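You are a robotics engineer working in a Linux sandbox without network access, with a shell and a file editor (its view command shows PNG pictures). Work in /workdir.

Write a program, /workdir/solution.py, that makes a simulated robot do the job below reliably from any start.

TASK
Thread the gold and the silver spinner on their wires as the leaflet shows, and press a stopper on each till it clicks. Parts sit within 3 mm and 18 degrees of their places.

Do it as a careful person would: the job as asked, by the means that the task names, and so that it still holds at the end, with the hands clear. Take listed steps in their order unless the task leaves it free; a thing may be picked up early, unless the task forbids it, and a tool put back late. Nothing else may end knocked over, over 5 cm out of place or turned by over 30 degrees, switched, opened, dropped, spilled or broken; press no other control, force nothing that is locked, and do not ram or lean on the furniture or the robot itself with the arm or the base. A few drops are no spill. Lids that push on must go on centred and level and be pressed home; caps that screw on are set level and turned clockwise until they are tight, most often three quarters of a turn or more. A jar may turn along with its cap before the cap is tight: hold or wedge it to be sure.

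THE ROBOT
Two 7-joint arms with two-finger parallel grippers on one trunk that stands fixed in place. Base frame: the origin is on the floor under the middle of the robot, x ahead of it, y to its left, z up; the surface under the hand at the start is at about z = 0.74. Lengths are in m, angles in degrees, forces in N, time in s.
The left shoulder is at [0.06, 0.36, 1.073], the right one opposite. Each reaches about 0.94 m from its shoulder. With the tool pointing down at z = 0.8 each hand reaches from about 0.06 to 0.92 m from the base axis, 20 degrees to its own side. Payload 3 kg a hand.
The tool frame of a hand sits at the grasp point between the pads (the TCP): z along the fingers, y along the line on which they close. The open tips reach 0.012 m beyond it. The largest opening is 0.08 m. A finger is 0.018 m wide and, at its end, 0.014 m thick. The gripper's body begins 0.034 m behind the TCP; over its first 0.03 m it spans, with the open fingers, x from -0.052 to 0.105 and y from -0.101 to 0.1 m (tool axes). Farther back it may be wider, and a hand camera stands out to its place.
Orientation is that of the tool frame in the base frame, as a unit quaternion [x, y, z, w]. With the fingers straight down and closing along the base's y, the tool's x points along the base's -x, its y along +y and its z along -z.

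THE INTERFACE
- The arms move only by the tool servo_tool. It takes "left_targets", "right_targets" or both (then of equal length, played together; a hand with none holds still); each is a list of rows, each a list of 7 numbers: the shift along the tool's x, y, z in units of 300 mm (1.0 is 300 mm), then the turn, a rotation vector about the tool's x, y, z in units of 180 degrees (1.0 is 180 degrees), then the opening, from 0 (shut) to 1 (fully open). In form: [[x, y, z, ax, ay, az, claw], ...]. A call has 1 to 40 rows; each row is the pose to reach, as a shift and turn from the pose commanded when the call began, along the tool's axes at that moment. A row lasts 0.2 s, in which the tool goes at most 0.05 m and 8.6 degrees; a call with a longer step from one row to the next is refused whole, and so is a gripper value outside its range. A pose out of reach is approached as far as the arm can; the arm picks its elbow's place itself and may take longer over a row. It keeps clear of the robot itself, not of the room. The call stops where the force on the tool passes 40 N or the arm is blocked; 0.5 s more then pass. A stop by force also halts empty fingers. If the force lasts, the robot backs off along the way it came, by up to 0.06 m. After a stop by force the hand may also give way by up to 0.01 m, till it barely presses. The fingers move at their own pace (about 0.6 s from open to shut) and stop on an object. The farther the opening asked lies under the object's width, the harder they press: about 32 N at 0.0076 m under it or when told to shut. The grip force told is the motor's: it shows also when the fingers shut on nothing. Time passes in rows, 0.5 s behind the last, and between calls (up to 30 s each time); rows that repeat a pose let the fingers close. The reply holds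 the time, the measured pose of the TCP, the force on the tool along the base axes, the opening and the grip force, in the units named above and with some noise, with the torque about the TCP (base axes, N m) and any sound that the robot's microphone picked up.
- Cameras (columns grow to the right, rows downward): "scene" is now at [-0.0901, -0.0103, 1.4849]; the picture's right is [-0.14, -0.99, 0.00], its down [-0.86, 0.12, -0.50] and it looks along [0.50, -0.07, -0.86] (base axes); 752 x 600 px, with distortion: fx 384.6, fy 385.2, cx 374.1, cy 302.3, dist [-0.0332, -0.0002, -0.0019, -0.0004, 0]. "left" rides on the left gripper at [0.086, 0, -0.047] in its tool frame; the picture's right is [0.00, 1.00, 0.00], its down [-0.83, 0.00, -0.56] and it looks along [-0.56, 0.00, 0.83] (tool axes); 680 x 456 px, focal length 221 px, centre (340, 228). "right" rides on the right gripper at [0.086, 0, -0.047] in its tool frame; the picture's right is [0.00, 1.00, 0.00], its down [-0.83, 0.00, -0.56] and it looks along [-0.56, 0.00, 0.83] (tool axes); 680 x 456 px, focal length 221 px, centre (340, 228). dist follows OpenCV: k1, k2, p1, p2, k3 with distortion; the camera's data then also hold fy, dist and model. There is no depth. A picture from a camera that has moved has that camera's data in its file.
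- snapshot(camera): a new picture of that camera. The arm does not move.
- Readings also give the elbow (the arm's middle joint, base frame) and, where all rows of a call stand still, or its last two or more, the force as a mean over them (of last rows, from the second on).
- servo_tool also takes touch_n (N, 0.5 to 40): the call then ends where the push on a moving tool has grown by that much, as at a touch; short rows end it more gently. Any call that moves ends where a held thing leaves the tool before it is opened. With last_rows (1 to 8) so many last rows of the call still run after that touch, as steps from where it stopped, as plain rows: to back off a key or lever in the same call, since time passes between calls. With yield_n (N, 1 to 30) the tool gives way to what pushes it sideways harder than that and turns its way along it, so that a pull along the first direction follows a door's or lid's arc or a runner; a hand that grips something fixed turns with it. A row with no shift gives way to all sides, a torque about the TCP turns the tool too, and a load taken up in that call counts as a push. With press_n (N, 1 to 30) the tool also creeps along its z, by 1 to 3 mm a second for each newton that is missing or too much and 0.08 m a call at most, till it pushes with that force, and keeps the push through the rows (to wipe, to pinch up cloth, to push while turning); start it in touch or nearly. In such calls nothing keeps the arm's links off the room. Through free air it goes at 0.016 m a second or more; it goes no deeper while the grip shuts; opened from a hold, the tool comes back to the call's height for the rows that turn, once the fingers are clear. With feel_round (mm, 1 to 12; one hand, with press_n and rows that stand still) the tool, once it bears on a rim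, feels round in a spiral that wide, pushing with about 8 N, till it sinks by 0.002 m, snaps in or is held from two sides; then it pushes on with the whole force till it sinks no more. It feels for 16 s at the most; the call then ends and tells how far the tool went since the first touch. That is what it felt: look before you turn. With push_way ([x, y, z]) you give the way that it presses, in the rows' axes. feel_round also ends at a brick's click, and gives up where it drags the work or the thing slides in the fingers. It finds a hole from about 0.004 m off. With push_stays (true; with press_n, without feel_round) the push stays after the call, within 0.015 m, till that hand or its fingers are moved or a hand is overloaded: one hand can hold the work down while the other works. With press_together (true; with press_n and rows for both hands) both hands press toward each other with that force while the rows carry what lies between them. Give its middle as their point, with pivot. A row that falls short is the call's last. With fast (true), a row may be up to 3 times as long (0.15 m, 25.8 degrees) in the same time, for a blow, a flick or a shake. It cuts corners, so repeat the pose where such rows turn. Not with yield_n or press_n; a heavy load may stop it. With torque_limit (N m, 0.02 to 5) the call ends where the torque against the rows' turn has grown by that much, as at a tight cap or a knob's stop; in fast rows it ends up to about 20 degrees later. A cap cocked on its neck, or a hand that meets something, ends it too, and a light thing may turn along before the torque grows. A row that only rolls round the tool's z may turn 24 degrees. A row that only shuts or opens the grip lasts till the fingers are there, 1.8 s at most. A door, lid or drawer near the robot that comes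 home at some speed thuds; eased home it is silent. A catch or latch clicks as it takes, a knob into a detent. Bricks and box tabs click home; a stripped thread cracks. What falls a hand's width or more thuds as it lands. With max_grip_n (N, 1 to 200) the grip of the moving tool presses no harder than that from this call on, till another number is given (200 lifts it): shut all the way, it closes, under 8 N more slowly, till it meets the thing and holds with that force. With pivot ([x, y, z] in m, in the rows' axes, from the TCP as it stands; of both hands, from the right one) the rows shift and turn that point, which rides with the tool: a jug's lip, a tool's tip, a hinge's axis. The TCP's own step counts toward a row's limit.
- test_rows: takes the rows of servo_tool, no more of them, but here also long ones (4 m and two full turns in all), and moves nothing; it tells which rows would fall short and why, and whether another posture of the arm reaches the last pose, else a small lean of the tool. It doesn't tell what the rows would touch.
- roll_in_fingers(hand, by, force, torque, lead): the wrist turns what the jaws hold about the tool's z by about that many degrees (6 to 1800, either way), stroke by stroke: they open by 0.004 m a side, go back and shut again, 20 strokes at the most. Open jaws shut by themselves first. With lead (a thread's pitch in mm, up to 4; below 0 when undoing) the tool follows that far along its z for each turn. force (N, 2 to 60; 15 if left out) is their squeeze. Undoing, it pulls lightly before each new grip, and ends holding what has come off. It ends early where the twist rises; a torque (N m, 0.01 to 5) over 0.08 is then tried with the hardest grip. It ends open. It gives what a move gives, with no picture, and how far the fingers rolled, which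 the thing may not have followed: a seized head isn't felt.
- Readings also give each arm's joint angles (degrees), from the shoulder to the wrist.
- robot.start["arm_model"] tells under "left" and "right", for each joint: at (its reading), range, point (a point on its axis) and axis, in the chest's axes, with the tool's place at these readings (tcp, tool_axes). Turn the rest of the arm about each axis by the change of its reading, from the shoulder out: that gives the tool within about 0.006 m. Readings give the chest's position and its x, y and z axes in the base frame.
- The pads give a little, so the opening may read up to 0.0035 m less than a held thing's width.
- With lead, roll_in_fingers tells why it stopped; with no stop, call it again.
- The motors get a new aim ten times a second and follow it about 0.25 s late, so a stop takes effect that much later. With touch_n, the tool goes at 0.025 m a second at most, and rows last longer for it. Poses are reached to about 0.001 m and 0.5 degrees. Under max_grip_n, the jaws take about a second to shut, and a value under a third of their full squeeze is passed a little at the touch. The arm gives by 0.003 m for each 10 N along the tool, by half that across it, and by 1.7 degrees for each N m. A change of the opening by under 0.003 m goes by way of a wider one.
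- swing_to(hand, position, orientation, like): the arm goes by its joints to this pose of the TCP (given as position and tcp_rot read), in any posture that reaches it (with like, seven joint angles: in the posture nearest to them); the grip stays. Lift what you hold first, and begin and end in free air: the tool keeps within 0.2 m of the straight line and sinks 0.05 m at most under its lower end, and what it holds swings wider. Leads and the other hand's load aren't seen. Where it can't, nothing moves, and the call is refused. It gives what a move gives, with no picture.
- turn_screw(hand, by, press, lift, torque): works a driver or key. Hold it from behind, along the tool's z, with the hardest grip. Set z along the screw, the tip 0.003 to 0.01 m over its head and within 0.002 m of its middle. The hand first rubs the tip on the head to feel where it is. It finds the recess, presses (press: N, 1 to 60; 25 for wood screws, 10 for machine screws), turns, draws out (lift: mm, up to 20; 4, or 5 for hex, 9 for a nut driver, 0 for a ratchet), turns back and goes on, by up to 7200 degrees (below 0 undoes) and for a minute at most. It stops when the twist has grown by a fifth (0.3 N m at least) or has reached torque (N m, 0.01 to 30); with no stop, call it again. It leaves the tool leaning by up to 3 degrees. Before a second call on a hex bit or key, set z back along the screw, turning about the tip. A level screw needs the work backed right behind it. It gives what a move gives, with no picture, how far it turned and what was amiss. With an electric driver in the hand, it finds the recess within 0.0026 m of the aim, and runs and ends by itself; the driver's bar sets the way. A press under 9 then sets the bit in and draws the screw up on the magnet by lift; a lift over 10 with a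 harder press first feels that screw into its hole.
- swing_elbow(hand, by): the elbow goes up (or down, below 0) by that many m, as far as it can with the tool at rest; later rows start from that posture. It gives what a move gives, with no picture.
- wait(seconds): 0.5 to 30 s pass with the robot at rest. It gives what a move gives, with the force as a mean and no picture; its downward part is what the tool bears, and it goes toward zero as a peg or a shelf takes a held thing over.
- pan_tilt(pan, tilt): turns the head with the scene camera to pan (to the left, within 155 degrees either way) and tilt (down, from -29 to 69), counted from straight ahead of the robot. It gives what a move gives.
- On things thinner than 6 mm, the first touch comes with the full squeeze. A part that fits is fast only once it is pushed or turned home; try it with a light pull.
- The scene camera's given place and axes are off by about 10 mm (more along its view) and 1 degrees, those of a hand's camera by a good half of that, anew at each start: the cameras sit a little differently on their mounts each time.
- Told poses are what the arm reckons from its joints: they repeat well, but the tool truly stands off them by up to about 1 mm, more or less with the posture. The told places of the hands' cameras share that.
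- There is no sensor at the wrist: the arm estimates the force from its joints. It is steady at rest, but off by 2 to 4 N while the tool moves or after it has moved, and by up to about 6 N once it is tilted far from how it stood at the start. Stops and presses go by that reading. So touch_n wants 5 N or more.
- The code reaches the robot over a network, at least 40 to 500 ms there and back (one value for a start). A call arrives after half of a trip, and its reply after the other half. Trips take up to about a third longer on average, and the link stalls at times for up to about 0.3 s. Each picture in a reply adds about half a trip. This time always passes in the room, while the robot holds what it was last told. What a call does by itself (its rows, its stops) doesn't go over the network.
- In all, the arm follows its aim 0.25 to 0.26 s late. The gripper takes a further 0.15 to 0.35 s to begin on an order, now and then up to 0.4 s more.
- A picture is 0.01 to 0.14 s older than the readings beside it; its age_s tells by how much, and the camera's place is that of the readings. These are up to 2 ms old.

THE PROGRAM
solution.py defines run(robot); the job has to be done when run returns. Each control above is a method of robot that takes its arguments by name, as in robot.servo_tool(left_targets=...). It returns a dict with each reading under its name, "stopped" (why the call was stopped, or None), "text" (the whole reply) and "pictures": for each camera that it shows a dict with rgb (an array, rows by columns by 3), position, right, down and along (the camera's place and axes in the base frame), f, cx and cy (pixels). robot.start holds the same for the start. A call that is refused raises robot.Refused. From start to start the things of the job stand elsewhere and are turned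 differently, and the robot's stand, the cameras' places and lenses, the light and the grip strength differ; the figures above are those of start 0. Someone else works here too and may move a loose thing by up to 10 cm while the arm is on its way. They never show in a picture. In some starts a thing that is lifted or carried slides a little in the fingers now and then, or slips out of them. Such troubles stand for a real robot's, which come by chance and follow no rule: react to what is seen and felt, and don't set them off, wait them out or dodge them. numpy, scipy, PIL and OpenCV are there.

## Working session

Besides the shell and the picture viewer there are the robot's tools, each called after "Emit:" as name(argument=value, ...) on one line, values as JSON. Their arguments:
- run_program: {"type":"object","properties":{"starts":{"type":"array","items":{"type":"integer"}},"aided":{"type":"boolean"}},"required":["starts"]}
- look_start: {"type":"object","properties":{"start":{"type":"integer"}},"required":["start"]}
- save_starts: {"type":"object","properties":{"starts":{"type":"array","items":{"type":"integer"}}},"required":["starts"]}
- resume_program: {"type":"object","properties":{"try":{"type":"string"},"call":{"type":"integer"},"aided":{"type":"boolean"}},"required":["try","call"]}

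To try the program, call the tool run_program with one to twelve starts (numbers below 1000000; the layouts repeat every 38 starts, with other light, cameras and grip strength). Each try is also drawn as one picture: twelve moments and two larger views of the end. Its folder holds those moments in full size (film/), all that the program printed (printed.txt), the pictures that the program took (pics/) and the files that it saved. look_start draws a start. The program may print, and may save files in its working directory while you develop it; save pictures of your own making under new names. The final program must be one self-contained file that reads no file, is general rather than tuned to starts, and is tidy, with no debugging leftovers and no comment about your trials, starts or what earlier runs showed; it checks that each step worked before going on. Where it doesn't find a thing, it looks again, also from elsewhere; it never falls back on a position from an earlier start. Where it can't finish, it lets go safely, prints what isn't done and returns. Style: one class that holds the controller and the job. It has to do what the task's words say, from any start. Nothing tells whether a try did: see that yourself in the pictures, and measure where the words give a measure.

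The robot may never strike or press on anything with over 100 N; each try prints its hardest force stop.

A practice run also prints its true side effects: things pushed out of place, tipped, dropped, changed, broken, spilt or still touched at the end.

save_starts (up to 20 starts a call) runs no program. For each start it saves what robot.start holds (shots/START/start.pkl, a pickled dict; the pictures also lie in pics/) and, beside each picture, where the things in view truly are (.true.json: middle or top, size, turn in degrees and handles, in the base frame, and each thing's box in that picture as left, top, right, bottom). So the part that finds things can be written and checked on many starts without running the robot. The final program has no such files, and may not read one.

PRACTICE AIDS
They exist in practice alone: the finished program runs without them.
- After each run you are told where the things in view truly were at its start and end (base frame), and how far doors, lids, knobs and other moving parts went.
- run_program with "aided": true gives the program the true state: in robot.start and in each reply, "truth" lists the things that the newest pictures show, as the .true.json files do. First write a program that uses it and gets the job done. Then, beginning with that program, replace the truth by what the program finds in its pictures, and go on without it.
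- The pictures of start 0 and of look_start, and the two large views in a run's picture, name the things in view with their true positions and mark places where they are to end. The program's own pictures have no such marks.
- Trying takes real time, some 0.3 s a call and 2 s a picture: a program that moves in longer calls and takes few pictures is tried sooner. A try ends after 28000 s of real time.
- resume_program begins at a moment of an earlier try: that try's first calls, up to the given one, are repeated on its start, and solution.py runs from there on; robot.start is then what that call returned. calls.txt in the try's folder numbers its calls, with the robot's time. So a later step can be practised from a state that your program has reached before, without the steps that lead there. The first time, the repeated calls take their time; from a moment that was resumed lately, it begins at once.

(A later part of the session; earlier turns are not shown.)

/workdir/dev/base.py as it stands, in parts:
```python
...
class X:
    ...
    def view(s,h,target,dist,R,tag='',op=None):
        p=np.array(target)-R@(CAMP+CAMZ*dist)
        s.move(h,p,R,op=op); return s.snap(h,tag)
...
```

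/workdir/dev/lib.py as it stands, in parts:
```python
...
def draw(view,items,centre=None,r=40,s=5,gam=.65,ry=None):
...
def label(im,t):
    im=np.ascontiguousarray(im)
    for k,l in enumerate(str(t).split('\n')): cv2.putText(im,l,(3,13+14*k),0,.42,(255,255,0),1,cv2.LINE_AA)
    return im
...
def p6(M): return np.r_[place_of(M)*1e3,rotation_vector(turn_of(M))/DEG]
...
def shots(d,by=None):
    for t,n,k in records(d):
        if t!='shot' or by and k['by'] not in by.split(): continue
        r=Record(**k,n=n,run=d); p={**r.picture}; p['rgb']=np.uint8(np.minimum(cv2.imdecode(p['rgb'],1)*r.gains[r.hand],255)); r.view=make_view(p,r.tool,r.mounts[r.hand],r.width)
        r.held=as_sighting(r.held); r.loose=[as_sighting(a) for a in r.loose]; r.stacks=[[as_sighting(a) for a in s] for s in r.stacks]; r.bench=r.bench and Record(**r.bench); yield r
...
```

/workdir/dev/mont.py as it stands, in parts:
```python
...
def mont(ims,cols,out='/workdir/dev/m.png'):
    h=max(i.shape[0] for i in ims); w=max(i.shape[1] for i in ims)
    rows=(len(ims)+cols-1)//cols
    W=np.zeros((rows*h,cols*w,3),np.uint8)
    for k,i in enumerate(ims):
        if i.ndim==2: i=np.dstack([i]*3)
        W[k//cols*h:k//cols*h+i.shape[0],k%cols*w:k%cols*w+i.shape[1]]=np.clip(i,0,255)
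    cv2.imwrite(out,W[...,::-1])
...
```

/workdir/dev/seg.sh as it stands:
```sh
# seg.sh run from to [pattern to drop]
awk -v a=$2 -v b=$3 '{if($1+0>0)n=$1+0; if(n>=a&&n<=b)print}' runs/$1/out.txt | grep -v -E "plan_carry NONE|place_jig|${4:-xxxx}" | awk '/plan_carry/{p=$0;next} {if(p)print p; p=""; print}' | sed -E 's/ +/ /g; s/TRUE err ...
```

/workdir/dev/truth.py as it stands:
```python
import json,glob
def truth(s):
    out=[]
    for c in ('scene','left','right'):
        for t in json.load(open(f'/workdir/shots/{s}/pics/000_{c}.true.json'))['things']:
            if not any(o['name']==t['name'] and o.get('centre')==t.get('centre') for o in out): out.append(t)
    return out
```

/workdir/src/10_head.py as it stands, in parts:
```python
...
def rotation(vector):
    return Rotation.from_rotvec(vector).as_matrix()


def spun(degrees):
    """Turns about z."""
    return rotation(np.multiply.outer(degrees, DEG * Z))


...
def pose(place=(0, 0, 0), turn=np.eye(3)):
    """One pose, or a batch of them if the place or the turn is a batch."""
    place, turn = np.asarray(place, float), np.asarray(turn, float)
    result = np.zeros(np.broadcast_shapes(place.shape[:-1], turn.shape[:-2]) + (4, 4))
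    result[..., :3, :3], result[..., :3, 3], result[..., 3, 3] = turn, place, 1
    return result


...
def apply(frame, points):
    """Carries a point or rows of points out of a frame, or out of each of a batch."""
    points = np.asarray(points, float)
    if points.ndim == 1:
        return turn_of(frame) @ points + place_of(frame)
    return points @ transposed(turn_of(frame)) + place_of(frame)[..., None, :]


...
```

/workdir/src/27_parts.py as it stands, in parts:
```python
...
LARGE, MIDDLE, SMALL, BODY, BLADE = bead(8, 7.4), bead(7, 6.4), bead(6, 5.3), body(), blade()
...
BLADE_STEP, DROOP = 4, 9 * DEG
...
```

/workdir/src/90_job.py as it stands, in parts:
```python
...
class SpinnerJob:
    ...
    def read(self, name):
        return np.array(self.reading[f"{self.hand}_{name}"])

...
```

```bash
cd /workdir && for d in runs/02[3-9]_* runs/030_*; do s=$(grep -h "plan_swing" $d/out.txt 2>/dev/null | awk '{printf "%s%s:%s  ",$4,$6,$7}'); [ -n "$s" ] && echo "$(basename $d) $s"; done; sed -n 50,103p src/27_parts.py
```

```text
028_start101 llean33:115>25  llean33:57>0  llean32:-15>0  llean32:-9>0  
028_start39 rlean0:-72>0  rlean0:-118>-28  rlean0:40>0  
028_start41 rlean0:75>0  
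028_start43 llean25:-10>0  
028_start44 llean0:-32>0  
028_start53 rlean0:-60>0  
028_start62 rlean0:92>2  rlean0:11>0  
028_start69 rlean0:-89>0  
028_start70 rlean0:75>0  
028_start72 llean0:30>0  
030_start41 rlean0:92>2  rlean0:-85>0  
030_start43 llean0:101>11  llean25:16>0  llean0:16>0  llean0:11>0  llean0:10>0  llean0:19>0  
030_start46 rlean0:16>0  rlean0:13>0  llean32:9>0  
                  np.vstack([*leaf, block((4, -1, 0), (9, 1, 2), 0.7)]))


def kind(name, its_family, colour):
    """A kind of part; its colour is its usual tint against the table, which varies more if it gleams."""
    return Record(name=f"{name} {its_family.family}", colour=np.array(colour), gleam=its_family.family == "blade",
                  **vars(its_family))


LARGE, MIDDLE, SMALL, BODY, BLADE = bead(8, 7.4), bead(7, 6.4), bead(6, 5.3), body(), blade()
LEAF_WAIST, LEAF_WIDTH = np.array([22, 0, -20.7]) * MM, 24.5 * MM
# How a resting blade may lean, by itself or on a board's edge: yaw, roll and tilt in degrees.
BLADE_LEANS = np.array([(0, 0, 0), (0, -14, 0), (0, 14, 0), (0, 0, -11), (0, 0, 11)])
WIRES = ("gold", "silver")
# The leaflet's steps: what goes on the gold wire and what on the silver one.
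STEPS = [
    (kind("red", LARGE, (-0.8, 1.3, 0.9)), kind("green", LARGE, (-0.6, -0.8, 0.35))),
    (kind("brass", BODY, (-0.75, 0.3, 1.25)), kind("nickel", BODY, (-0.25, 0.05, 0.15))),
    (kind("yellow", MIDDLE, (-0.1, 0.2, 1.6)), kind("white", MIDDLE, (0.3, 0.0, 0.0))),
    (kind("black", SMALL, (-1.3, 0.15, 0.2)), kind("blue", SMALL, (-0.75, -0.3, -0.8))),
    (kind("gold", BLADE, (-0.45, 0.3, 1.35)), kind("silver", BLADE, (-0.1, 0.05, 0.1))),
    (kind("orange", SMALL, (-0.5, 0.8, 1.15)), kind("pink", SMALL, (-0.2, 0.7, 0.0))),
    (kind("grey", stopper(), (-0.3, 0.0, -0.1)),) * 2,
]
BLADE_STEP, DROOP = 4, 9 * DEG
FORK = np.array([18, 0, -13]) * MM  # where the fingertips are, in a blade's frame, when they straddle its leaf
FORK_WIDTH = 25 * MM
FORK_LAG = 8  # the degrees by which the leaf trails the fingers that swing it


def on_wire(jig, wire, height, spin=0.0):
    """The pose of a part on a wire; at spin 0 (degrees) its x points outward, as a blade's has to."""
    return jig @ pose(turn=rotation(np.pi * (1 - wire) * Z)) @ pose(WIRE_X * X + np.multiply.outer(height, Z), spun(spin))


def seat_height(step):
    """How high over the table the middle of a step's part ends."""
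    if STEPS[step][0].family == "stopper":
        return WIRE_TIP - 2.5 * MM
    return CHUCK_TOP + sum(2 * sort.half for sort, _ in STEPS[:step]) + STEPS[step][0].half


def jig_shape(counts=(0, 0), topmost=0):
    """The jig's labels and, with so many parts on each wire, its bare end and so many of the topmost parts."""
    labels, flanks = [], []
    for x, count in zip((-55, 55), counts):
        labels += rectangle(x, -25.4, 25.2, 32.25, 9.72, 5)
        if count < len(STEPS):
            flanks += flank([(1, seat_height(count - 1) / MM + 8 if count else 55), (1, 141)], 3, x)
        for step in range(max(count - topmost, 0), count):
            flanks += flank(np.add(STEPS[step][0].profile, [-0.1, seat_height(step) / MM]), 2, x)
    return shape(labels, flanks)
```

```bash
cd /workdir && cat > dev/v31.py <<'E'
exec(open('/workdir/dev/lib.py').read())
I=[]
for r in shots('030_start43'):
    if r.n>=870:
        t=[x for x in r.truth if 'gold spinner blade' in x['name']]
        c=np.array([.7385,.0318,.85])
        I.append(label(draw(r.view,[],centre=c,r=70,s=2),'%d %s\n%s'%(r.n,r.hand,t[0]['yaw'] if t else '')))
        print(r.n,r.hand,p6(r.tool),t and (t[0]['yaw'],t[0]['centre']))
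mont(I,4)
E
OMP_NUM_THREADS=1 python dev/v31.py; cat dev/mont.py
```

```text
870 right [738.4   31.2  913.3   46.42 173.79   0.  ] (-159.0, [0.728, 0.027, 0.84])
886 left [ 739.5    30.7   913.5  -109.5  -142.58   -0.18] (119.0, [0.733, 0.042, 0.84])
901 left [737.5   31.9  913.   127.02 127.38   0.36] (118.0, [0.733, 0.042, 0.84])
916 left [738.9   31.4  913.2  126.94 127.3    0.36] (114.0, [0.734, 0.042, 0.84])
931 left [ 738.7    31.2   913.3  -127.03 -127.21    0.54] (114.0, [0.734, 0.042, 0.84])
935 left [ 733.2    -8.4  1002.1  -127.03 -127.21    0.54] (114.0, [0.734, 0.042, 0.84])
949 left [738.2   31.9  913.4  127.1  127.46   0.  ] (121.0, [0.733, 0.041, 0.84])
953 left [ 733.7    -8.4  1001.3   127.1   127.46    0.  ] (121.0, [0.733, 0.041, 0.84])
967 left [738.7   31.5  913.1  127.46 127.1    0.  ] (121.0, [0.733, 0.041, 0.84])
971 left [ 733.8    -7.9  1002.2   127.46  127.1     0.  ] (121.0, [0.733, 0.041, 0.84])
import sys,cv2,numpy as np
def mont(ims,cols,out='/workdir/dev/m.png'):
    h=max(i.shape[0] for i in ims); w=max(i.shape[1] for i in ims)
    rows=(len(ims)+cols-1)//cols
    W=np.zeros((rows*h,cols*w,3),np.uint8)
    for k,i in enumerate(ims):
        if i.ndim==2: i=np.dstack([i]*3)
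        W[k//cols*h:k//cols*h+i.shape[0],k%cols*w:k%cols*w+i.shape[1]]=np.clip(i,0,255)
    cv2.imwrite(out,W[...,::-1])
def rd(p): return cv2.imread(p)[...,::-1].copy()
def crop(im,x,y,r,s,ry=None,gam=1):
    ry=ry or r
    c=cv2.getRectSubPix(np.ascontiguousarray(im),(2*r,2*ry),(round(x)-.5,round(y)-.5))
    c=cv2.resize(c,None,fx=s,fy=s,interpolation=cv2.INTER_CUBIC)
    return (255*(c/255.)**gam).astype(np.uint8)
if __name__=='__main__':
    mont([rd(p) for p in sys.argv[2:]],int(sys.argv[1]))
```

View /workdir/dev/m.png

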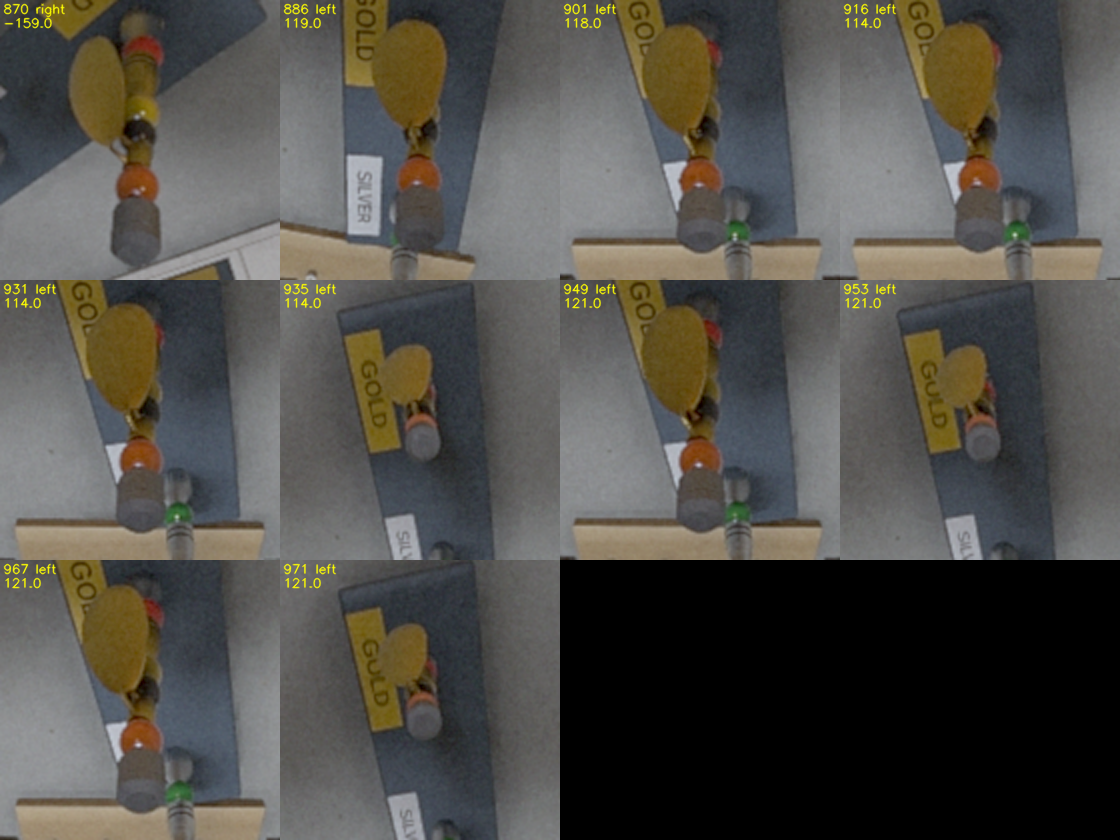

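```bash
cd /workdir && sed -n 1,52p src/27_parts.py; cat > dev/v32.py <<'E'
exec(open('/workdir/dev/lib.py').read())
L=apply(pose(turn=rotation(DROOP*Y)),BLADE.leaf)*1e3
print(L.min(0),L.max(0))
for z in range(-6,-42,-3):
    s=L[np.abs(L[:,2]-z)<1.0]
    if len(s): print(z,'x %.1f..%.1f  half width %.1f'%(s[:,0].min(),s[:,0].max(),np.abs(s[:,1]).max()))
for fork,w in (((18,-13),25),((18,-10),25),((18,-13),21),((20,-19),25),((22,-25),26),((24,-28),26)):
    for lag in range(0,60):
        P=apply(pose(turn=spun(lag)),L)
        if np.any((np.abs(P[:,0]-fork[0])<9)&(P[:,2]>fork[1])&(P[:,1]>w/2)): break
    print(fork,w,lag)
E
OMP_NUM_THREADS=1 python dev/v32.py
```

```text
# ---------------------------------------------------------------- the kit
# A part's frame has its origin in the middle of the bore, and z up along the bore as it sits on the wire.

def family(name, profile, form, mouths, rests, leaf=np.empty((0, 3)), waist=0.0):
    """What parts of one form share. Mouths are the open ends (1 is the top), rests the rolls and tilts in degrees
    at which such a part lies, the likeliest first, and the waist is the height at which it is gripped."""
    core, half = turned([(1.5, profile[0][1]), *profile, (1.5, profile[-1][1])]), profile[-1][1]
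    outside = sparse(np.vstack([core, leaf]), 80)
    middle = (outside.min(0) + outside.max(0)) / 2 * bool(len(leaf))
    inside, extent = sparse(leaf if len(leaf) else core, 40), length(outside - middle).max()
    bores = [row for end in mouths for row in ring(1.6, end * (half - 0.9), (end * 90,) * 2, 10, least=0.6)]
    return Record(family=name, profile=profile, shape=form, core=core, leaf=leaf, mouths=mouths, waist=waist * MM,
                  rests=np.insert(rests, 0, 0, axis=1), detail=altered(form, creases=np.vstack([form.creases, bores])),
                  half=half * MM, radius=max(profile)[0] * MM, outside=outside, middle=middle,
                  inside=0.6 * inside + 0.4 * inside.mean(0), extent=extent, footing=0.85 * extent)


def bead(radius, half):
    profile = [(np.sqrt(radius ** 2 - z ** 2), z) for z in np.linspace(-half, half, 9)]
    return family("bead", profile, shape(ball=radius - 0.2), [1, -1], [(0, 0)])


def body():
    profile = [(5.3, -13), (6.7, -11), (6.8, -8), (6.75, -4), (6.45, 0), (5.85, 4), (4.95, 8), (2.9, 13)]
    form = shape(ring(2.9, 13, (25, 90), 12) + ring(5.3, -13, (-20, -90), 14), flank(profile, 1.5),
                 stripes=ring(6.7, -8, (0, 0), 28, least=0.15) + ring(6.7, -4, (0, 0), 28, least=0.15))
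    return family("body", profile, form, [1, -1], [(0, 0), (0, -90)], waist=-5)


def stopper():
    form = shape(ring(4.1, 6.5, (45, 90), 14) + ring(5.9, 4.4, (0, 45), 18) + ring(5.9, -6.0, (0, -90), 18),
                 flank([(5.9, -5), (5.9, 4)], 1.5))
    return family("stopper", [(6, -6.5), (6, 4.4), (4.1, 6.5)], form, [-1], [(0, 0), (0, -90), (0, 180)])


def leaf_points(angles, share=1.0):
    """Points round a blade's leaf in millimetres, at a share of its width."""
    return ([8.6, 0, 0.65] + np.outer(1 - np.cos(angles), [11.1, 0, -17.75])
            + np.outer(share * 11.93 * np.sin(angles) * (1 - 0.23 * np.cos(angles)), Y))


def blade():
    sleeve = [(3.9, -5.4), (3.9, 5.4)]
    corners = leaf_points(np.linspace(0.25, 2 * np.pi - 0.25, 49))
    face = unit(np.cross(corners[24] - corners[0], Y))
    rim = [row for start, end in itertools.pairwise(corners) for row in line(start, end, 1, face, least=0.15)]
    form = shape(rim + ring(3.9, 5.4, (0, 90), 12) + ring(3.9, -5.4, (0, -90), 12), flank(sleeve, 2))
    leaf = [leaf_points(np.linspace(0, np.pi, 90), share) * MM for share in np.linspace(-1, 1, 35)]
    return family("blade", sleeve, form, [1, -1], [(0, -40), (0, 120), (-67, -80), (67, -80)],
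                  np.vstack([*leaf, block((4, -1, 0), (9, 1, 2), 0.7)]))


[  3.95 -12.23 -39.24] [24.97 12.23  1.35]
-6 x 10.6..11.1  half width 7.3
-9 x 11.8..12.5  half width 9.0
-12 x 13.0..13.8  half width 10.2
-15 x 14.4..14.9  half width 11.0
-18 x 15.8..16.3  half width 11.8
-21 x 16.9..17.5  half width 12.1
-24 x 18.1..18.6  half width 12.2
-27 x 19.5..20.0  half width 12.1
-30 x 20.8..21.3  half width 11.6
-33 x 22.0..22.6  half width 10.6
-36 x 23.2..24.0  half width 8.8
-39 x 24.5..25.0  half width 5.0
(18, -13) 25 11
(18, -10) 25 59
(18, -13) 21 2
(20, -19) 25 3
(22, -25) 26 3
(24, -28) 26 3
```

```bash
cd /workdir && W=190 sh dev/seg.sh 030_start8 130 420 "fit_jig|sight_|creep" | head -120
```

```text
 131 330 choose_plan lay 13.5 (26s)
 133 365 sight 0.69/0.64 b0.61 [ 904.6 -117.9 747.2] t0 y0 E [-0.4 0.1 0.2] t0 y-164 
 136 369 sight 0.71/0.61 b1.35 [ 904.6 -117.9 746.8] t0 y-0 E [-0.4 0.1 -0.2] t0 y-164 
 139 373 sight 0.73/0.65 b2.08 [ 904.5 -117.9 746.6] t0 y0 E [-0.5 0.1 -0.4] t0 y-164 
 143 373 plan_carry r c10.7(6.5,0.8) p40>40 w16 o[-4.5 9. ] 
 143 373 plan_shove r c16.1 to [754.5 3.2 740. ] t0 y-96 (11s)
 149 394 set_jaws width 13.9 F[-0.2 1.9 0.1] 
 173 432 ===== green bead
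 173 432 plan_carry r c2.4(0.8,0.8) p0>0 w16 o[3. 6.] 
 179 442 sight 0.63/0.56 b0.79 [ 751.6 -127. 747.2] t0 y0 E [-0.4 0. 0.2] t180 y-74 
 182 446 sight 0.59/0.40 b1.58 [ 751.7 -126.9 746.9] t0 y-0 E [-0.3 0.1 -0.1] t180 y-74 
 185 449 sight 0.58/0.46 b2.36 [ 751.7 -127. 747.2] t0 y-0 E [-0.3 0. 0.2] t180 y-74 
 185 449 plan_carry r c2.0(0.3,0.4) p0>0 w16 o[3. 7.] 
 191 458 set_jaws width 13.9 F[-1. 1.6 -0.4] 
 213 491 ===== brass body
 213 491 plan_carry l c2.4(0.9,1.2) p0>0 w13 o[-0. 1.] 
 219 501 sight 0.64/0.64 b0.82 [716.8 381.2 753.3] t0 y-0 E [-0.2 0.2 0.3] t0 y-18 
 222 505 sight 0.19/-0.62 b0.63 [716.8 381.1 753.3] t0 y-0 E [ 41.8 -46.9 0.3] t0 y-23 
Setback: the brass body isn't where it was seen.
 224 510 ===== brass body
 234 525 find_parts 12 of 1 
 234 525 plan_carry l c0.8(0.2,0.5) p0>0 w13 o[-0. -0.] 
 238 530 sight 0.62/0.62 b0.83 [675.1 427.7 753.2] t0 y0 E [ 0.1 -0.3 0.2] t0 y-23 
 241 534 sight 0.67/0.67 b1.64 [675.4 427.8 754.1] t0 y0 E [ 0.4 -0.2 1.1] t0 y-23 
 244 538 sight 0.66/0.54 b2.32 [675.4 427.9 753.9] t0 y0 E [ 0.4 -0.1 0.9] t0 y-23 
 244 538 plan_carry l c0.9(0.2,0.5) p0>0 w13 o[-0. -0.] 
 250 548 set_jaws width 12.5 F[-1.1 -0.7 1.1] 
 274 585 ===== nickel body
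 274 585 plan_push NONE (5s)
 274 585 plan_carry l c16.8(15.6,0.8) p30>30 w13 o[-0. 6.] 
 274 585 plan_shove r c18.5 to [756.7 24.8 740. ] t0 y-96 (41s)
 278 621 choose_plan shove 14.2 (47s)
 282 628 sight 0.39/0.39 b0.62 [851.6 5.2 752.9] t0 y0 E [-0.4 0.2 -0.1] t0 y-114 
 282 628 plan_push NONE (9s)
 282 628 plan_carry l c17.6(16.0,1.3) p30>30 w13 o[-0. 6.] 
 282 628 plan_shove r c19.5 to [756.7 24.8 740. ] t0 y-96 (31s)
 284 628 choose_plan shove 14.5 (41s)
 291 672 ! row 9 (right hand): F changed by as much as was asked None [ 766.1 -105. 763.3] [-1.0, 0.7, -1.3]
 297 683 plan_nudge [776.9 4.9 740. ] t0 y-95 r c4.5 lean0 to [778.6 22.7 740. ] t0 y-95 
 311 708 plan_nudge [777.8 14.7 740. ] t0 y-96 l c11.1 lean18 to [764.9 16. 740. ] t0 y-90 
 320 726 ! row 3 (left hand): F changed by as much as was asked None [852.9 94.5 779.2] [-0.1, 1.0, -0.2]
Setback: the fingers met something on their way down.
 322 732 ===== nickel body
 322 732 plan_push NONE (10s)
 322 732 plan_carry l c17.6(16.6,0.7) p30>30 w13 o[-0. 6.] 
 322 732 plan_shove r c20.0 to [756.8 24.9 740. ] t0 y-96 (29s)
 326 769 choose_plan shove 16.7 (39s)
 330 776 sight 0.41/0.41 b0.64 [851.8 5.3 752.8] t0 y0 E [-0.2 0.3 -0.2] t0 y-114 
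 330 776 plan_push NONE (11s)
 330 776 plan_carry l c18.7(17.1,1.3) p30>30 w13 o[-0. 6.] 
 330 776 plan_shove r c19.8 to [756.8 24.9 740. ] t0 y-96 (27s)
 332 776 choose_plan shove 16.6 (38s)
 345 829 plan_nudge [769. 14.8 740. ] t0 y-101 r c14.7 lean18 to [761.3 16.4 740. ] t0 y-104 
 360 858 plan_nudge [760.7 14.9 740. ] t0 y-107 NONE 
 360 858 ===== nickel body
 362 866 plan_push r c26.3 o78 lean25 by [ 6.1 32.6] -> [854.2 16.9 752.8] t0 y-2 (19s)
 364 866 plan_carry l c12.6(9.2,1.3) p30>30 w13 o[-1.5 9. ] 
 364 866 plan_shove r c25.8 to [748.3 21. 740. ] t0 y-107 (25s)
 366 866 choose_plan push 15.3 (45s)
 369 919 sight 0.41/0.41 b0.59 [851.2 7.3 753.1] t0 y-0 E [-0.8 2.3 0.1] t0 y-114 
 371 922 sight 0.45/0.46 b1.57 [851.3 6.5 753.4] t0 y-0 E [-0.7 1.5 0.4] t0 y-114 
 374 926 sight 0.49/0.55 b2.40 [851.7 5.8 753.8] t0 y-0 E [-0.3 0.8 0.8] t0 y-114 
 374 926 plan_push r c24.9 o78 lean20 by [-2.9 39.2] -> [851.7 24.5 753.8] t0 y-16 (22s)
 376 926 plan_carry l c12.0(8.5,1.3) p30>30 w13 o[-1.5 9. ] 
 376 926 plan_shove r c26.4 to [748.3 21. 740. ] t0 y-107 (33s)
 378 926 choose_plan push 14.8 (56s)
 390 1001 ===== nickel body
 400 1016 find_parts 11 of 1 nick:0.44 (10s)
 400 1016 plan_push r c40.1 o78 lean20 by [-5.8 35.4] -> [851.2 43.9 752.4] t0 y-16 (16s)
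 402 1016 plan_carry l c24.7(20.9,1.3) p30>30 w13 o[-6. 6.] 
 402 1016 plan_shove NONE (18s)
 402 1016 choose_plan push 21.9 (35s)
 406 1070 sight 0.44/0.44 b0.64 [852.3 27.1 753.2] t0 y0 E [-0.7 1.1 0.2] t0 y-118 
 408 1073 sight 0.49/0.48 b1.57 [852.9 26.1 754. ] t0 y0 E [-0.1 0.1 1. ] t0 y-118 
 411 1077 sight 0.52/0.53 b2.39 [853. 25.9 754.1] t0 y0 E [-0. -0.1 1.1] t0 y-118 
 411 1077 plan_push r c38.6 o78 lean29 by [ 3.6 29.8] -> [854.5 36.8 754.1] t0 y-3 (19s)
 413 1077 plan_carry l c20.7(16.9,1.3) p30>30 w13 o[-6. 6.] 
 413 1077 plan_shove l c33.8 to [742.1 0.4 740. ] t0 y-107 (32s)
 419 1137 choose_plan push 21.4 (51s)
```

```bash
cd /workdir && W=170 sh dev/seg.sh 030_start46 230 700 "fit_jig|sight|creep|NONE" | head -150
```

```text
 234 482 ===== brass body
 246 498 plan_carry l c0.7(0.1,0.5) p0>0 w13 o[-0. -0.] 
 252 506 set_jaws width 13.0 F[-0.6 0.5 0.2] 
 273 535 ===== nickel body
 273 535 plan_carry l c17.2(16.0,0.9) p30>30 w13 o[-0. 6.] 
 273 535 plan_shove r c22.6 to [757.3 25.1 740. ] t0 y-96 (38s)
 277 570 choose_plan shove 15.5 (44s)
Setback: the jig has been moved.
 283 581 ===== nickel body
 283 581 plan_carry l c18.4(16.4,1.3) p30>30 w13 o[-0. 7.] 
 283 581 plan_shove r c23.4 to [756.6 24.7 740. ] t0 y-96 (33s)
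 285 581 choose_plan shove 15.8 (43s)
 289 614 plan_carry l c18.5(16.5,1.3) p30>30 w13 o[-0. 7.] 
 289 614 plan_shove r c23.5 to [756.6 24.7 740. ] t0 y-96 (30s)
 291 614 choose_plan shove 15.8 (39s)
 298 656 ! row 10 (right hand): F changed by as much as was asked None [ 765.7 -105. 763.9] [2.6, -1.5, -0.7]
 304 666 plan_nudge [777.2 6.3 740. ] t0 y-96 r c5.5 lean0 to [778.8 22.5 740. ] t0 y-96 
 312 678 ! row 9 (right hand): F changed by as much as was asked None [767.4 -99.8 763.6] [0.8, -0.8, 2.1]
 318 688 plan_nudge [778.5 10. 740. ] t0 y-95 r c7.7 lean0 to [779.7 22.5 740. ] t0 y-95 
 332 710 plan_nudge [778.5 14.7 740. ] t0 y-96 l c11.3 lean18 to [765.4 16. 740. ] t0 y-89 
 341 727 ! row 4 (left hand): F changed by as much as was asked None [853.6 95.4 777.7] [1.3, 3.1, 0.1]
Setback: the fingers met something on their way down.
 343 732 ===== nickel body
 343 732 plan_carry l c17.6(16.1,0.7) p30>30 w13 o[-0. 7.] 
 343 732 plan_shove r c24.3 to [756.5 24.7 740. ] t0 y-96 (29s)
 347 769 choose_plan shove 18.1 (36s)
 351 775 plan_carry l c17.8(16.3,1.3) p30>30 w13 o[-0. 6.] 
 351 775 plan_shove r c22.6 to [756.5 24.7 740. ] t0 y-96 (34s)
 353 775 choose_plan shove 17.5 (40s)
 365 829 plan_nudge [773. 15. 740.] t0 y-100 r c14.1 lean18 to [761. 17.1 740. ] t0 y-103 
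 379 853 ===== nickel body
 381 860 plan_push r c26.6 o78 lean35 by [ 9.3 -45.5] -> [858.6 -30.2 753.2] t0 y-13 (18s)
 383 860 plan_carry l c14.1(10.2,1.3) p30>30 w13 o[-3. 9.] 
 383 860 choose_plan push 15.4 (69s)
 392 924 plan_push r c18.1 o78 lean29 by [ 21.7 -56.3] -> [870.7 -42.3 752.8] t0 y8 (18s)
 394 924 choose_plan push 12.5 (19s)
 403 953 plan_push r c12.9 o78 lean23 by [ 8.6 -58.4] -> [859. -43.6 752.7] t0 y-7 (15s)
 405 953 choose_plan push 10.8 (16s)
 417 989 ===== nickel body
 429 1004 find_parts 11 of 1 
 429 1004 plan_push r c34.4 o78 lean16 by [ 24.2 -53.6] -> [858.8 -61.9 747.1] t90 y-140 (13s)
 431 1004 plan_carry r c15.4(9.6,1.3) p50>50 w15 o[-6. 7.] 
 431 1004 choose_plan push 20.0 (23s)
 446 1054 plan_push r c17.8 o78 lean14 by [ 20.1 -54.2] -> [854.2 -58.6 746.2] t90 y-159 (10s)
 448 1054 choose_plan push 14.4 (11s)
 458 1080 plan_push r c18.1 o78 lean14 by [ 20.9 -53. ] -> [854.8 -57.4 746.2] t90 y-174 (8s)
 460 1080 plan_carry r c16.5(10.2,1.3) p50>50 w15 o[-6. 8.] 
 460 1080 choose_plan push 14.5 (17s)
 472 1117 ===== nickel body
 485 1133 find_parts 11 of 1 
 485 1133 plan_carry r c13.0(7.4,0.6) p20>20 w15 o[-3. 9.] 
 487 1133 choose_plan lay 11.4 
 501 1158 plan_carry r c12.2(8.0,0.6) p-20>-20 w15 o[1.5 9. ] 
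 503 1158 choose_plan lay 12.0 
 512 1170 plan_carry r c12.1(7.4,0.6) p-20>-20 w15 o[3. 9.] 
 514 1170 choose_plan lay 11.4 
 518 1178 set_jaws width 12.3 F[ 2.5 -1.1 1.2] 
 525 1193 ===== nickel body
 552 1225 plan_carry r c4.6(0.1,3.1) p-10>80 w13 o[6.4 7.1] 
 558 1233 set_jaws width 12.3 F[ 0.2 -0.9 -0.5] 
 578 1264 ! row 4 (right hand): F changed by as much as was asked None [748.3 -47.9 878.2] [-0.6, -3.1, -1.4]
 586 1279 ===== yellow bead
 597 1294 plan_carry l c1.5(0.3,0.4) p0>0 w14 o[-0. 7.] 
 603 1301 set_jaws width 12.5 F[-1.5 1.6 -0.4] 
 624 1328 ===== white bead
 636 1341 plan_carry l c6.0(2.3,0.5) p-10>-10 w14 o[-4.5 9. ] 
 642 1349 set_jaws width 12.0 F[-2.3 1.7 0.2] 
 666 1380 ===== black bead
 678 1395 plan_carry l c2.3(0.5,0.5) p-10>-10 w12 o[-0. 8.] 
 684 1402 set_jaws width 10.5 F[-2.3 1.5 0. ] 
```

```bash
cd /workdir && cat > dev/v33.py <<'E'
exec(open('/workdir/dev/lib.py').read())
I=[]
for r in shots('030_start46'):
    if r.n in range(275,382) and r.by in ('look_at',):
        I.append(label(r.view.rgb.copy(),'%d %s'%(r.n,r.hand)))
        print(r.n,r.hand,[(x['name'],x['centre'],x['yaw']) for x in r.truth if 'jig' in x['name'] or 'board' in x['name'] or 'leaf' in x['name']])
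mont(I[:6],2)
E
OMP_NUM_THREADS=1 python dev/v33.py; sed -n '289,300p' runs/030_start46/calls.txt
```

```text
281 right [('spinner jig', [0.776, 0.001, 0.811], -96.0), ('spinner leaflet', [1.035, -0.084, 0.873], -86.0), ('silver spinner board', [0.8, -0.244, 0.769], -96.0), ('gold spinner board', [0.796, 0.25, 0.769], -92.0)]
289 right [('spinner jig', [0.776, 0.001, 0.811], -96.0), ('spinner leaflet', [1.035, -0.084, 0.873], -86.0), ('silver spinner board', [0.8, -0.244, 0.769], -96.0), ('gold spinner board', [0.796, 0.25, 0.769], -92.0)]
304 right [('spinner jig', [0.777, 0.007, 0.811], -96.0), ('spinner leaflet', [1.035, -0.084, 0.873], -86.0), ('gold spinner board', [0.796, 0.25, 0.769], -92.0)]
318 right [('spinner jig', [0.778, 0.01, 0.811], -95.0), ('spinner leaflet', [1.035, -0.084, 0.873], -86.0), ('gold spinner board', [0.796, 0.25, 0.769], -92.0)]
332 right [('spinner jig', [0.779, 0.015, 0.811], -96.0), ('spinner leaflet', [1.035, -0.084, 0.873], -86.0), ('gold spinner board', [0.796, 0.25, 0.769], -92.0)]
351 right [('spinner jig', [0.779, 0.015, 0.811], -96.0), ('spinner leaflet', [1.035, -0.084, 0.873], -86.0), ('silver spinner board', [0.8, -0.244, 0.769], -96.0), ('gold spinner board', [0.796, 0.25, 0.769], -92.0)]
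365 right [('spinner jig', [0.773, 0.015, 0.811], -100.0), ('spinner leaflet', [1.035, -0.084, 0.873], -86.0)]
379 right [('spinner jig', [0.762, 0.014, 0.811], -107.0), ('spinner leaflet', [1.035, -0.084, 0.873], -86.0)]
289 613.9 s snapshot
290 644.1 s test_rows
291 644.2 s test_rows
292 645.8 s servo_tool
293 649.3 s servo_tool
294 651.1 s servo_tool
295 652.4 s servo_tool
296 654.2 s servo_tool
297 655.9 s servo_tool
298 658.5 s servo_tool
299 659.7 s servo_tool
300 661.8 s servo_tool
```

View /workdir/dev/m.png

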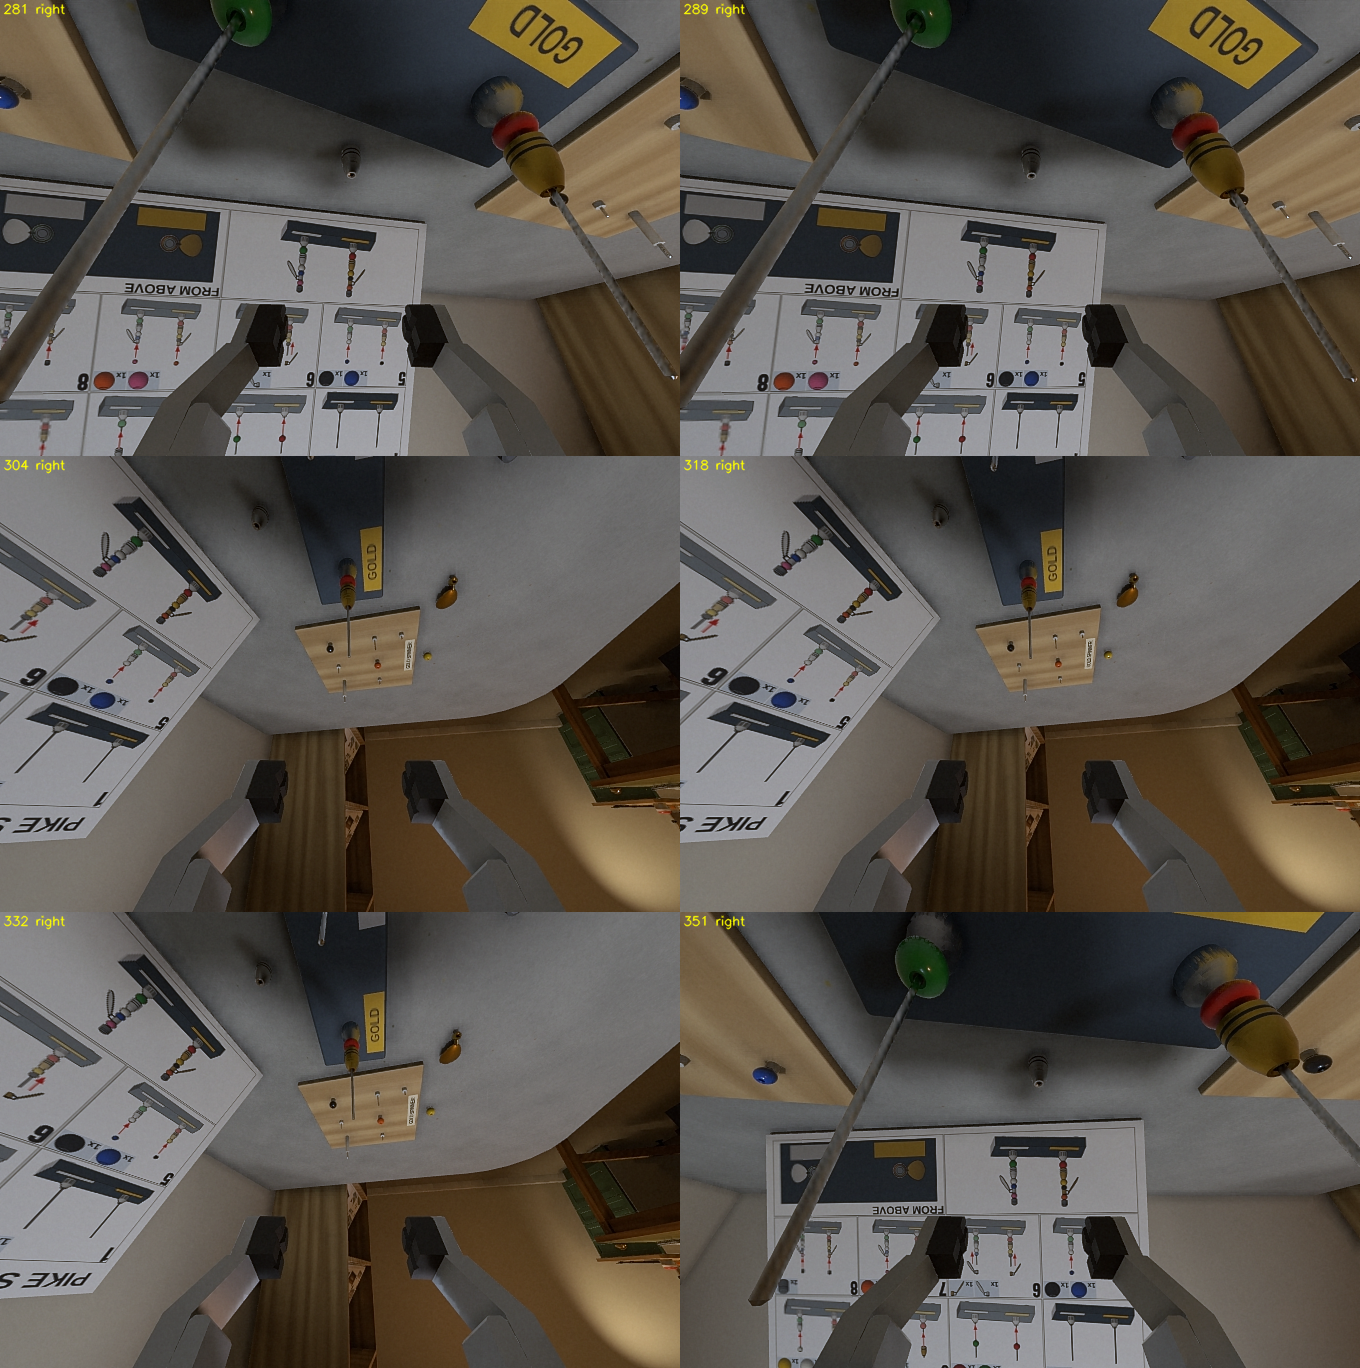

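```bash
cd /workdir && cat src/50_scene.py; sed -n 60,146p src/30_vision.py
```

```text
# ---------------------------------------------------------------- finding the fixtures

FLAT = [10 * MM, 10 * MM, 0, 0, 0, 3 * DEG]


def standing(xs, ys, yaws):
    """Poses on the table for all combinations of these places and yaws (in degrees)."""
    rows = grid(xs, ys, [TABLE], yaws)
    return pose(rows[:, :3], spun(rows[:, 3]))


def find_fixture(form, guesses, views):
    """Searches the two highest views for a large thing, then fits it to all."""
    highest = sorted(views, key=lambda view: -view.camera[2, 3])[:2]
    rough, _ = fit(form, guesses, highest, FLAT, reach=5)
    return fit(form, shifted(rough, square(12, 3) * MM), views, FLAT, keep=10)


def find_fixtures(views):
    """The table, the leaflet, the left and the right board and the jig, or None if one of them doesn't show."""
    jigs = [jig for view in views for jig, quality in [find_jig(view, jig_shape())] if quality > 0.3]
    if not jigs:
        return None
    found = [find_fixture(TABLE_SHAPE, standing(spaced(0.45, 1.0, 0.01), spaced(-0.3, 0.3, 0.01), [-3, 0, 3]), views)]
    x, y, _ = place_of(found[0][0])
    found.append(find_fixture(LEAFLET_SHAPE, standing(x + spaced(0.05, 0.3, 0.012), y + spaced(-0.2, 0.2, 0.012),
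                                                      spaced(-108, -72, 3)), views))
    for side in (1, -1):
        found.append(find_fixture(BOARD_SHAPE, standing(x + spaced(-0.18, 0.15, 0.012), y + side * spaced(0.1, 0.42, 0.012),
                                                        spaced(-120, -60, 6)), views))
    (table, leaflet, *boards, jig), scores = zip(*found, fit(jig_shape(), jigs, views, FLAT))
    return Record(table=table, leaflet=leaflet, boards=boards, jig=jig) if min(scores) > 0.3 else None


def moved_board(board, views):
    """Where a board is if close views plainly show it elsewhere than it was, else None."""
    def in_sight(frame):
        rim = apply(frame, BOARD_SHAPE.creases[:, :3])
        return np.any([in_picture(view, rim) & (length(rim - place_of(view.camera)) < 0.33) for view in views], 0).mean() > 0.5

    if in_sight(board) and (former := score(BOARD_SHAPE, board[None], views, 1.5)[0]) < 0.35:
        guesses = board @ pose(square(0.1, 0.008)[:, None], spun(spaced(-12, 12, 4)))
        found, quality = fit(BOARD_SHAPE, guesses, views, FLAT, reach=5)
        if in_sight(found) and quality > max(former + 0.15, 0.4) and length(place_of(found - board)) > 4.5 * MM:
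            return found
    return None


def table_white(views):
    """The gains that make the table grey in these views."""
    points = grid(spaced(0.4, 0.8, 0.02), spaced(-0.52, 0.44, 0.02), [TABLE])
    colours = np.vstack([colours_at(view, points) for view in views]) + 1
    return np.nanmedian(colours.mean(1, keepdims=True) / colours, axis=0)


def colours_at(view, points):
    """The colours that points have in a view; NaN where they are hidden."""
    pixels = project(view, points)[0]
    layers = [ndimage.map_coordinates(view.rgb[..., k], [pixels[..., 1], pixels[..., 0]], np.float32, order=1)
              for k in range(3)]
    return np.where(pixel_index(view, pixels)[2][..., None], np.stack(layers, -1), np.nan)


def tint(colours):
    """Log lightness, redness and yellowness."""
    return np.log(colours + np.float32(4)) @ np.float32([[0.35, 1, 0.5], [0.5, -1, 0.5], [0.15, 0, -1]])


def label_guesses(view):
    """Poses of the jig that would put its gold label on a yellow patch of the view."""
    _, red, yellow = np.moveaxis(tint(cv2.blur(view.rgb, (3, 3))), -1, 0)
    mask = cv2.morphologyEx(np.uint8((yellow > 0.7) & (red < 0.5) & ~view.hidden), cv2.MORPH_CLOSE, np.ones((5, 5)))
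    _, _, stats, centres = cv2.connectedComponentsWithStats(mask)
    rays = np.insert((centres[1:] - view.centre) / view.f, 2, 1, axis=1) @ turn_of(view.camera).T
    depths = (TABLE + 25 * MM - view.camera[2, 3]) / rays[:, 2]
    areas = stats[1:, cv2.CC_STAT_AREA] * (depths / view.f / MM) ** 2
    labels = (place_of(view.camera) + depths[:, None] * rays)[(depths > 0) & (areas > 200) & (areas < 3000)]
    turns = spun(np.arange(0, 360, 4))
    offsets = pose(grid(spaced(43, 67, 4), [25.4], [-25]) * MM)
    return (pose(labels[:, None, None], turns[:, None]) @ offsets).reshape(-1, 4, 4)


def find_jig(view, form, former=None):
    """The jig's pose and score from one view; it is sought only as far from a former pose as a hand might push it."""
    guesses = label_guesses(view)
    if former is not None:
        guesses = guesses[(length(place_of(guesses) - place_of(former)) < 0.13) & (guesses[:, :3, 0] @ former[:3, 0] > 0.5)]
    return fit(form, guesses, [view], FLAT, reach=4) if len(guesses) else (None, 0.0)


    peak = (strength > ahead) & (strength >= behind) & (crisp > 2.2)
    offset = 0.5 * (ahead - behind)[peak] / (2 * strength - ahead - behind)[peak]
    rows = np.stack([column[peak] + offset * cosine[peak], row[peak] + offset * sine[peak],
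                     crisp[peak] / (crisp[peak] + 3)], 1)
    number = np.cumsum(peak).reshape(peak.shape)
    nearest = np.zeros((DIRECTIONS, *peak.shape), np.min_scalar_type(len(rows)))
    for k in range(DIRECTIONS):
        alike = peak & (np.abs(np.cos(angle - k * np.pi / DIRECTIONS)) > np.cos(21 * DEG))
        closest = ndimage.distance_transform_edt(~alike, return_distances=False, return_indices=True)
        nearest[k] = (number * alike)[tuple(closest)]
    return np.vstack([np.zeros(3), rows]), nearest


def nearest_marks(view, field, index):
    if field not in view.marks:
        view.marks[field] = find_marks(view.rgb, field)
    rows, nearest = view.marks[field]
    return rows.take(nearest[tuple(index)], axis=0)


def match(form, poses, view, width):
    """Pairs a shape's outline with a view's marks; width is the reach of a pairing in pixels."""
    points, normals, seen = outline(form, poses, place_of(view.camera))
    pixels, depth = project(view, points)
    row, column, shown = pixel_index(view, pixels)
    flat = normals @ view.camera[:3, :2]
    scale = length(flat) + 1e-12
    direction = np.rint(np.arctan2(flat[..., 1], flat[..., 0]) * DIRECTIONS / np.pi).astype(int) % DIRECTIONS
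    index = np.array([direction, row, column])
    marks = nearest_marks(view, edge_field, index)
    if form.stripes:
        marks[:, :form.stripes] = nearest_marks(view, stripe_field, index[..., :form.stripes])
    gap = marks[..., :2] - pixels
    miss = dot(gap, flat) / scale
    aside = np.maximum(dot(gap, gap) - miss ** 2 - 0.5, 0)
    support = (seen & shown) * marks[..., 2] * np.exp(-(miss ** 2 + 0.5 * aside) / (2 * width ** 2))
    return Record(points=points, pull=normals * (view.f / (depth * scale))[..., None], miss=miss,
                  support=support, seen=seen, shown=seen & shown)


def score(form, poses, views, width=0.8):
    """The share of a shape's outline that the views bear out, for a batch of poses."""
    support, count = np.zeros(len(poses)), np.zeros(len(poses))
    for view in views:
        for start in range(0, len(poses), 500):
            batch = slice(start, start + 500)
            pairs = match(form, poses[batch], view, width)
            support[batch] += pairs.support.sum(1)
            count[batch] += pairs.shown.sum(1) + 0.1 * pairs.seen.sum(1) / len(views)
    return support / np.maximum(count, 1)


def refine(form, poses, views, slack, widths, anchors=None):
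    """Draws a batch of poses onto the edges.

    slack holds the standard deviations of a pose about its anchor: three shifts and three turns.
    """
    anchors = poses if anchors is None else anchors
    stiffness = 1 / np.maximum(slack, 1e-6) ** 2
    for width in widths:
        drift = np.hstack([place_of(poses) - place_of(anchors),
                           rotation_vector(turn_of(poses) @ np.swapaxes(turn_of(anchors), -1, -2))])
        system, force = np.diag(stiffness) + np.zeros((len(poses), 6, 6)), -stiffness * drift
        for view in views:
            pairs = match(form, poses, view, width)
            slope = np.concatenate([pairs.pull, np.cross(pairs.points - place_of(poses)[:, None], pairs.pull)], -1)
            weighted = np.swapaxes(slope * (pairs.support / width ** 2)[..., None], 1, 2)
            system = system + weighted @ slope
            force = force + (weighted @ pairs.miss[..., None])[..., 0]
        step = np.linalg.solve(system, force[..., None])[..., 0]
        poses = pose(place_of(poses) + step[:, :3], rotation(step[:, 3:]) @ turn_of(poses))
    return poses


def fit(form, guesses, views, slack, reach=3.0, keep=60):
    """The pose that explains the edges best, and its score; reach is how many pixels a guess may be off."""
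    guesses = anchors = np.reshape(guesses, (-1, 4, 4))
    for width in np.geomspace(reach, 0.8, 4):
        if len(guesses) > keep:
            best = np.argsort(-score(form, guesses, views, width))[:keep]
            guesses, anchors = guesses[best], anchors[best]
        guesses = refine(form, guesses, views, slack, [width] * 3, anchors)
        keep = max(keep // 2, 4)
    scores = score(form, guesses, views)
    return guesses[scores.argmax()], scores.max()
```

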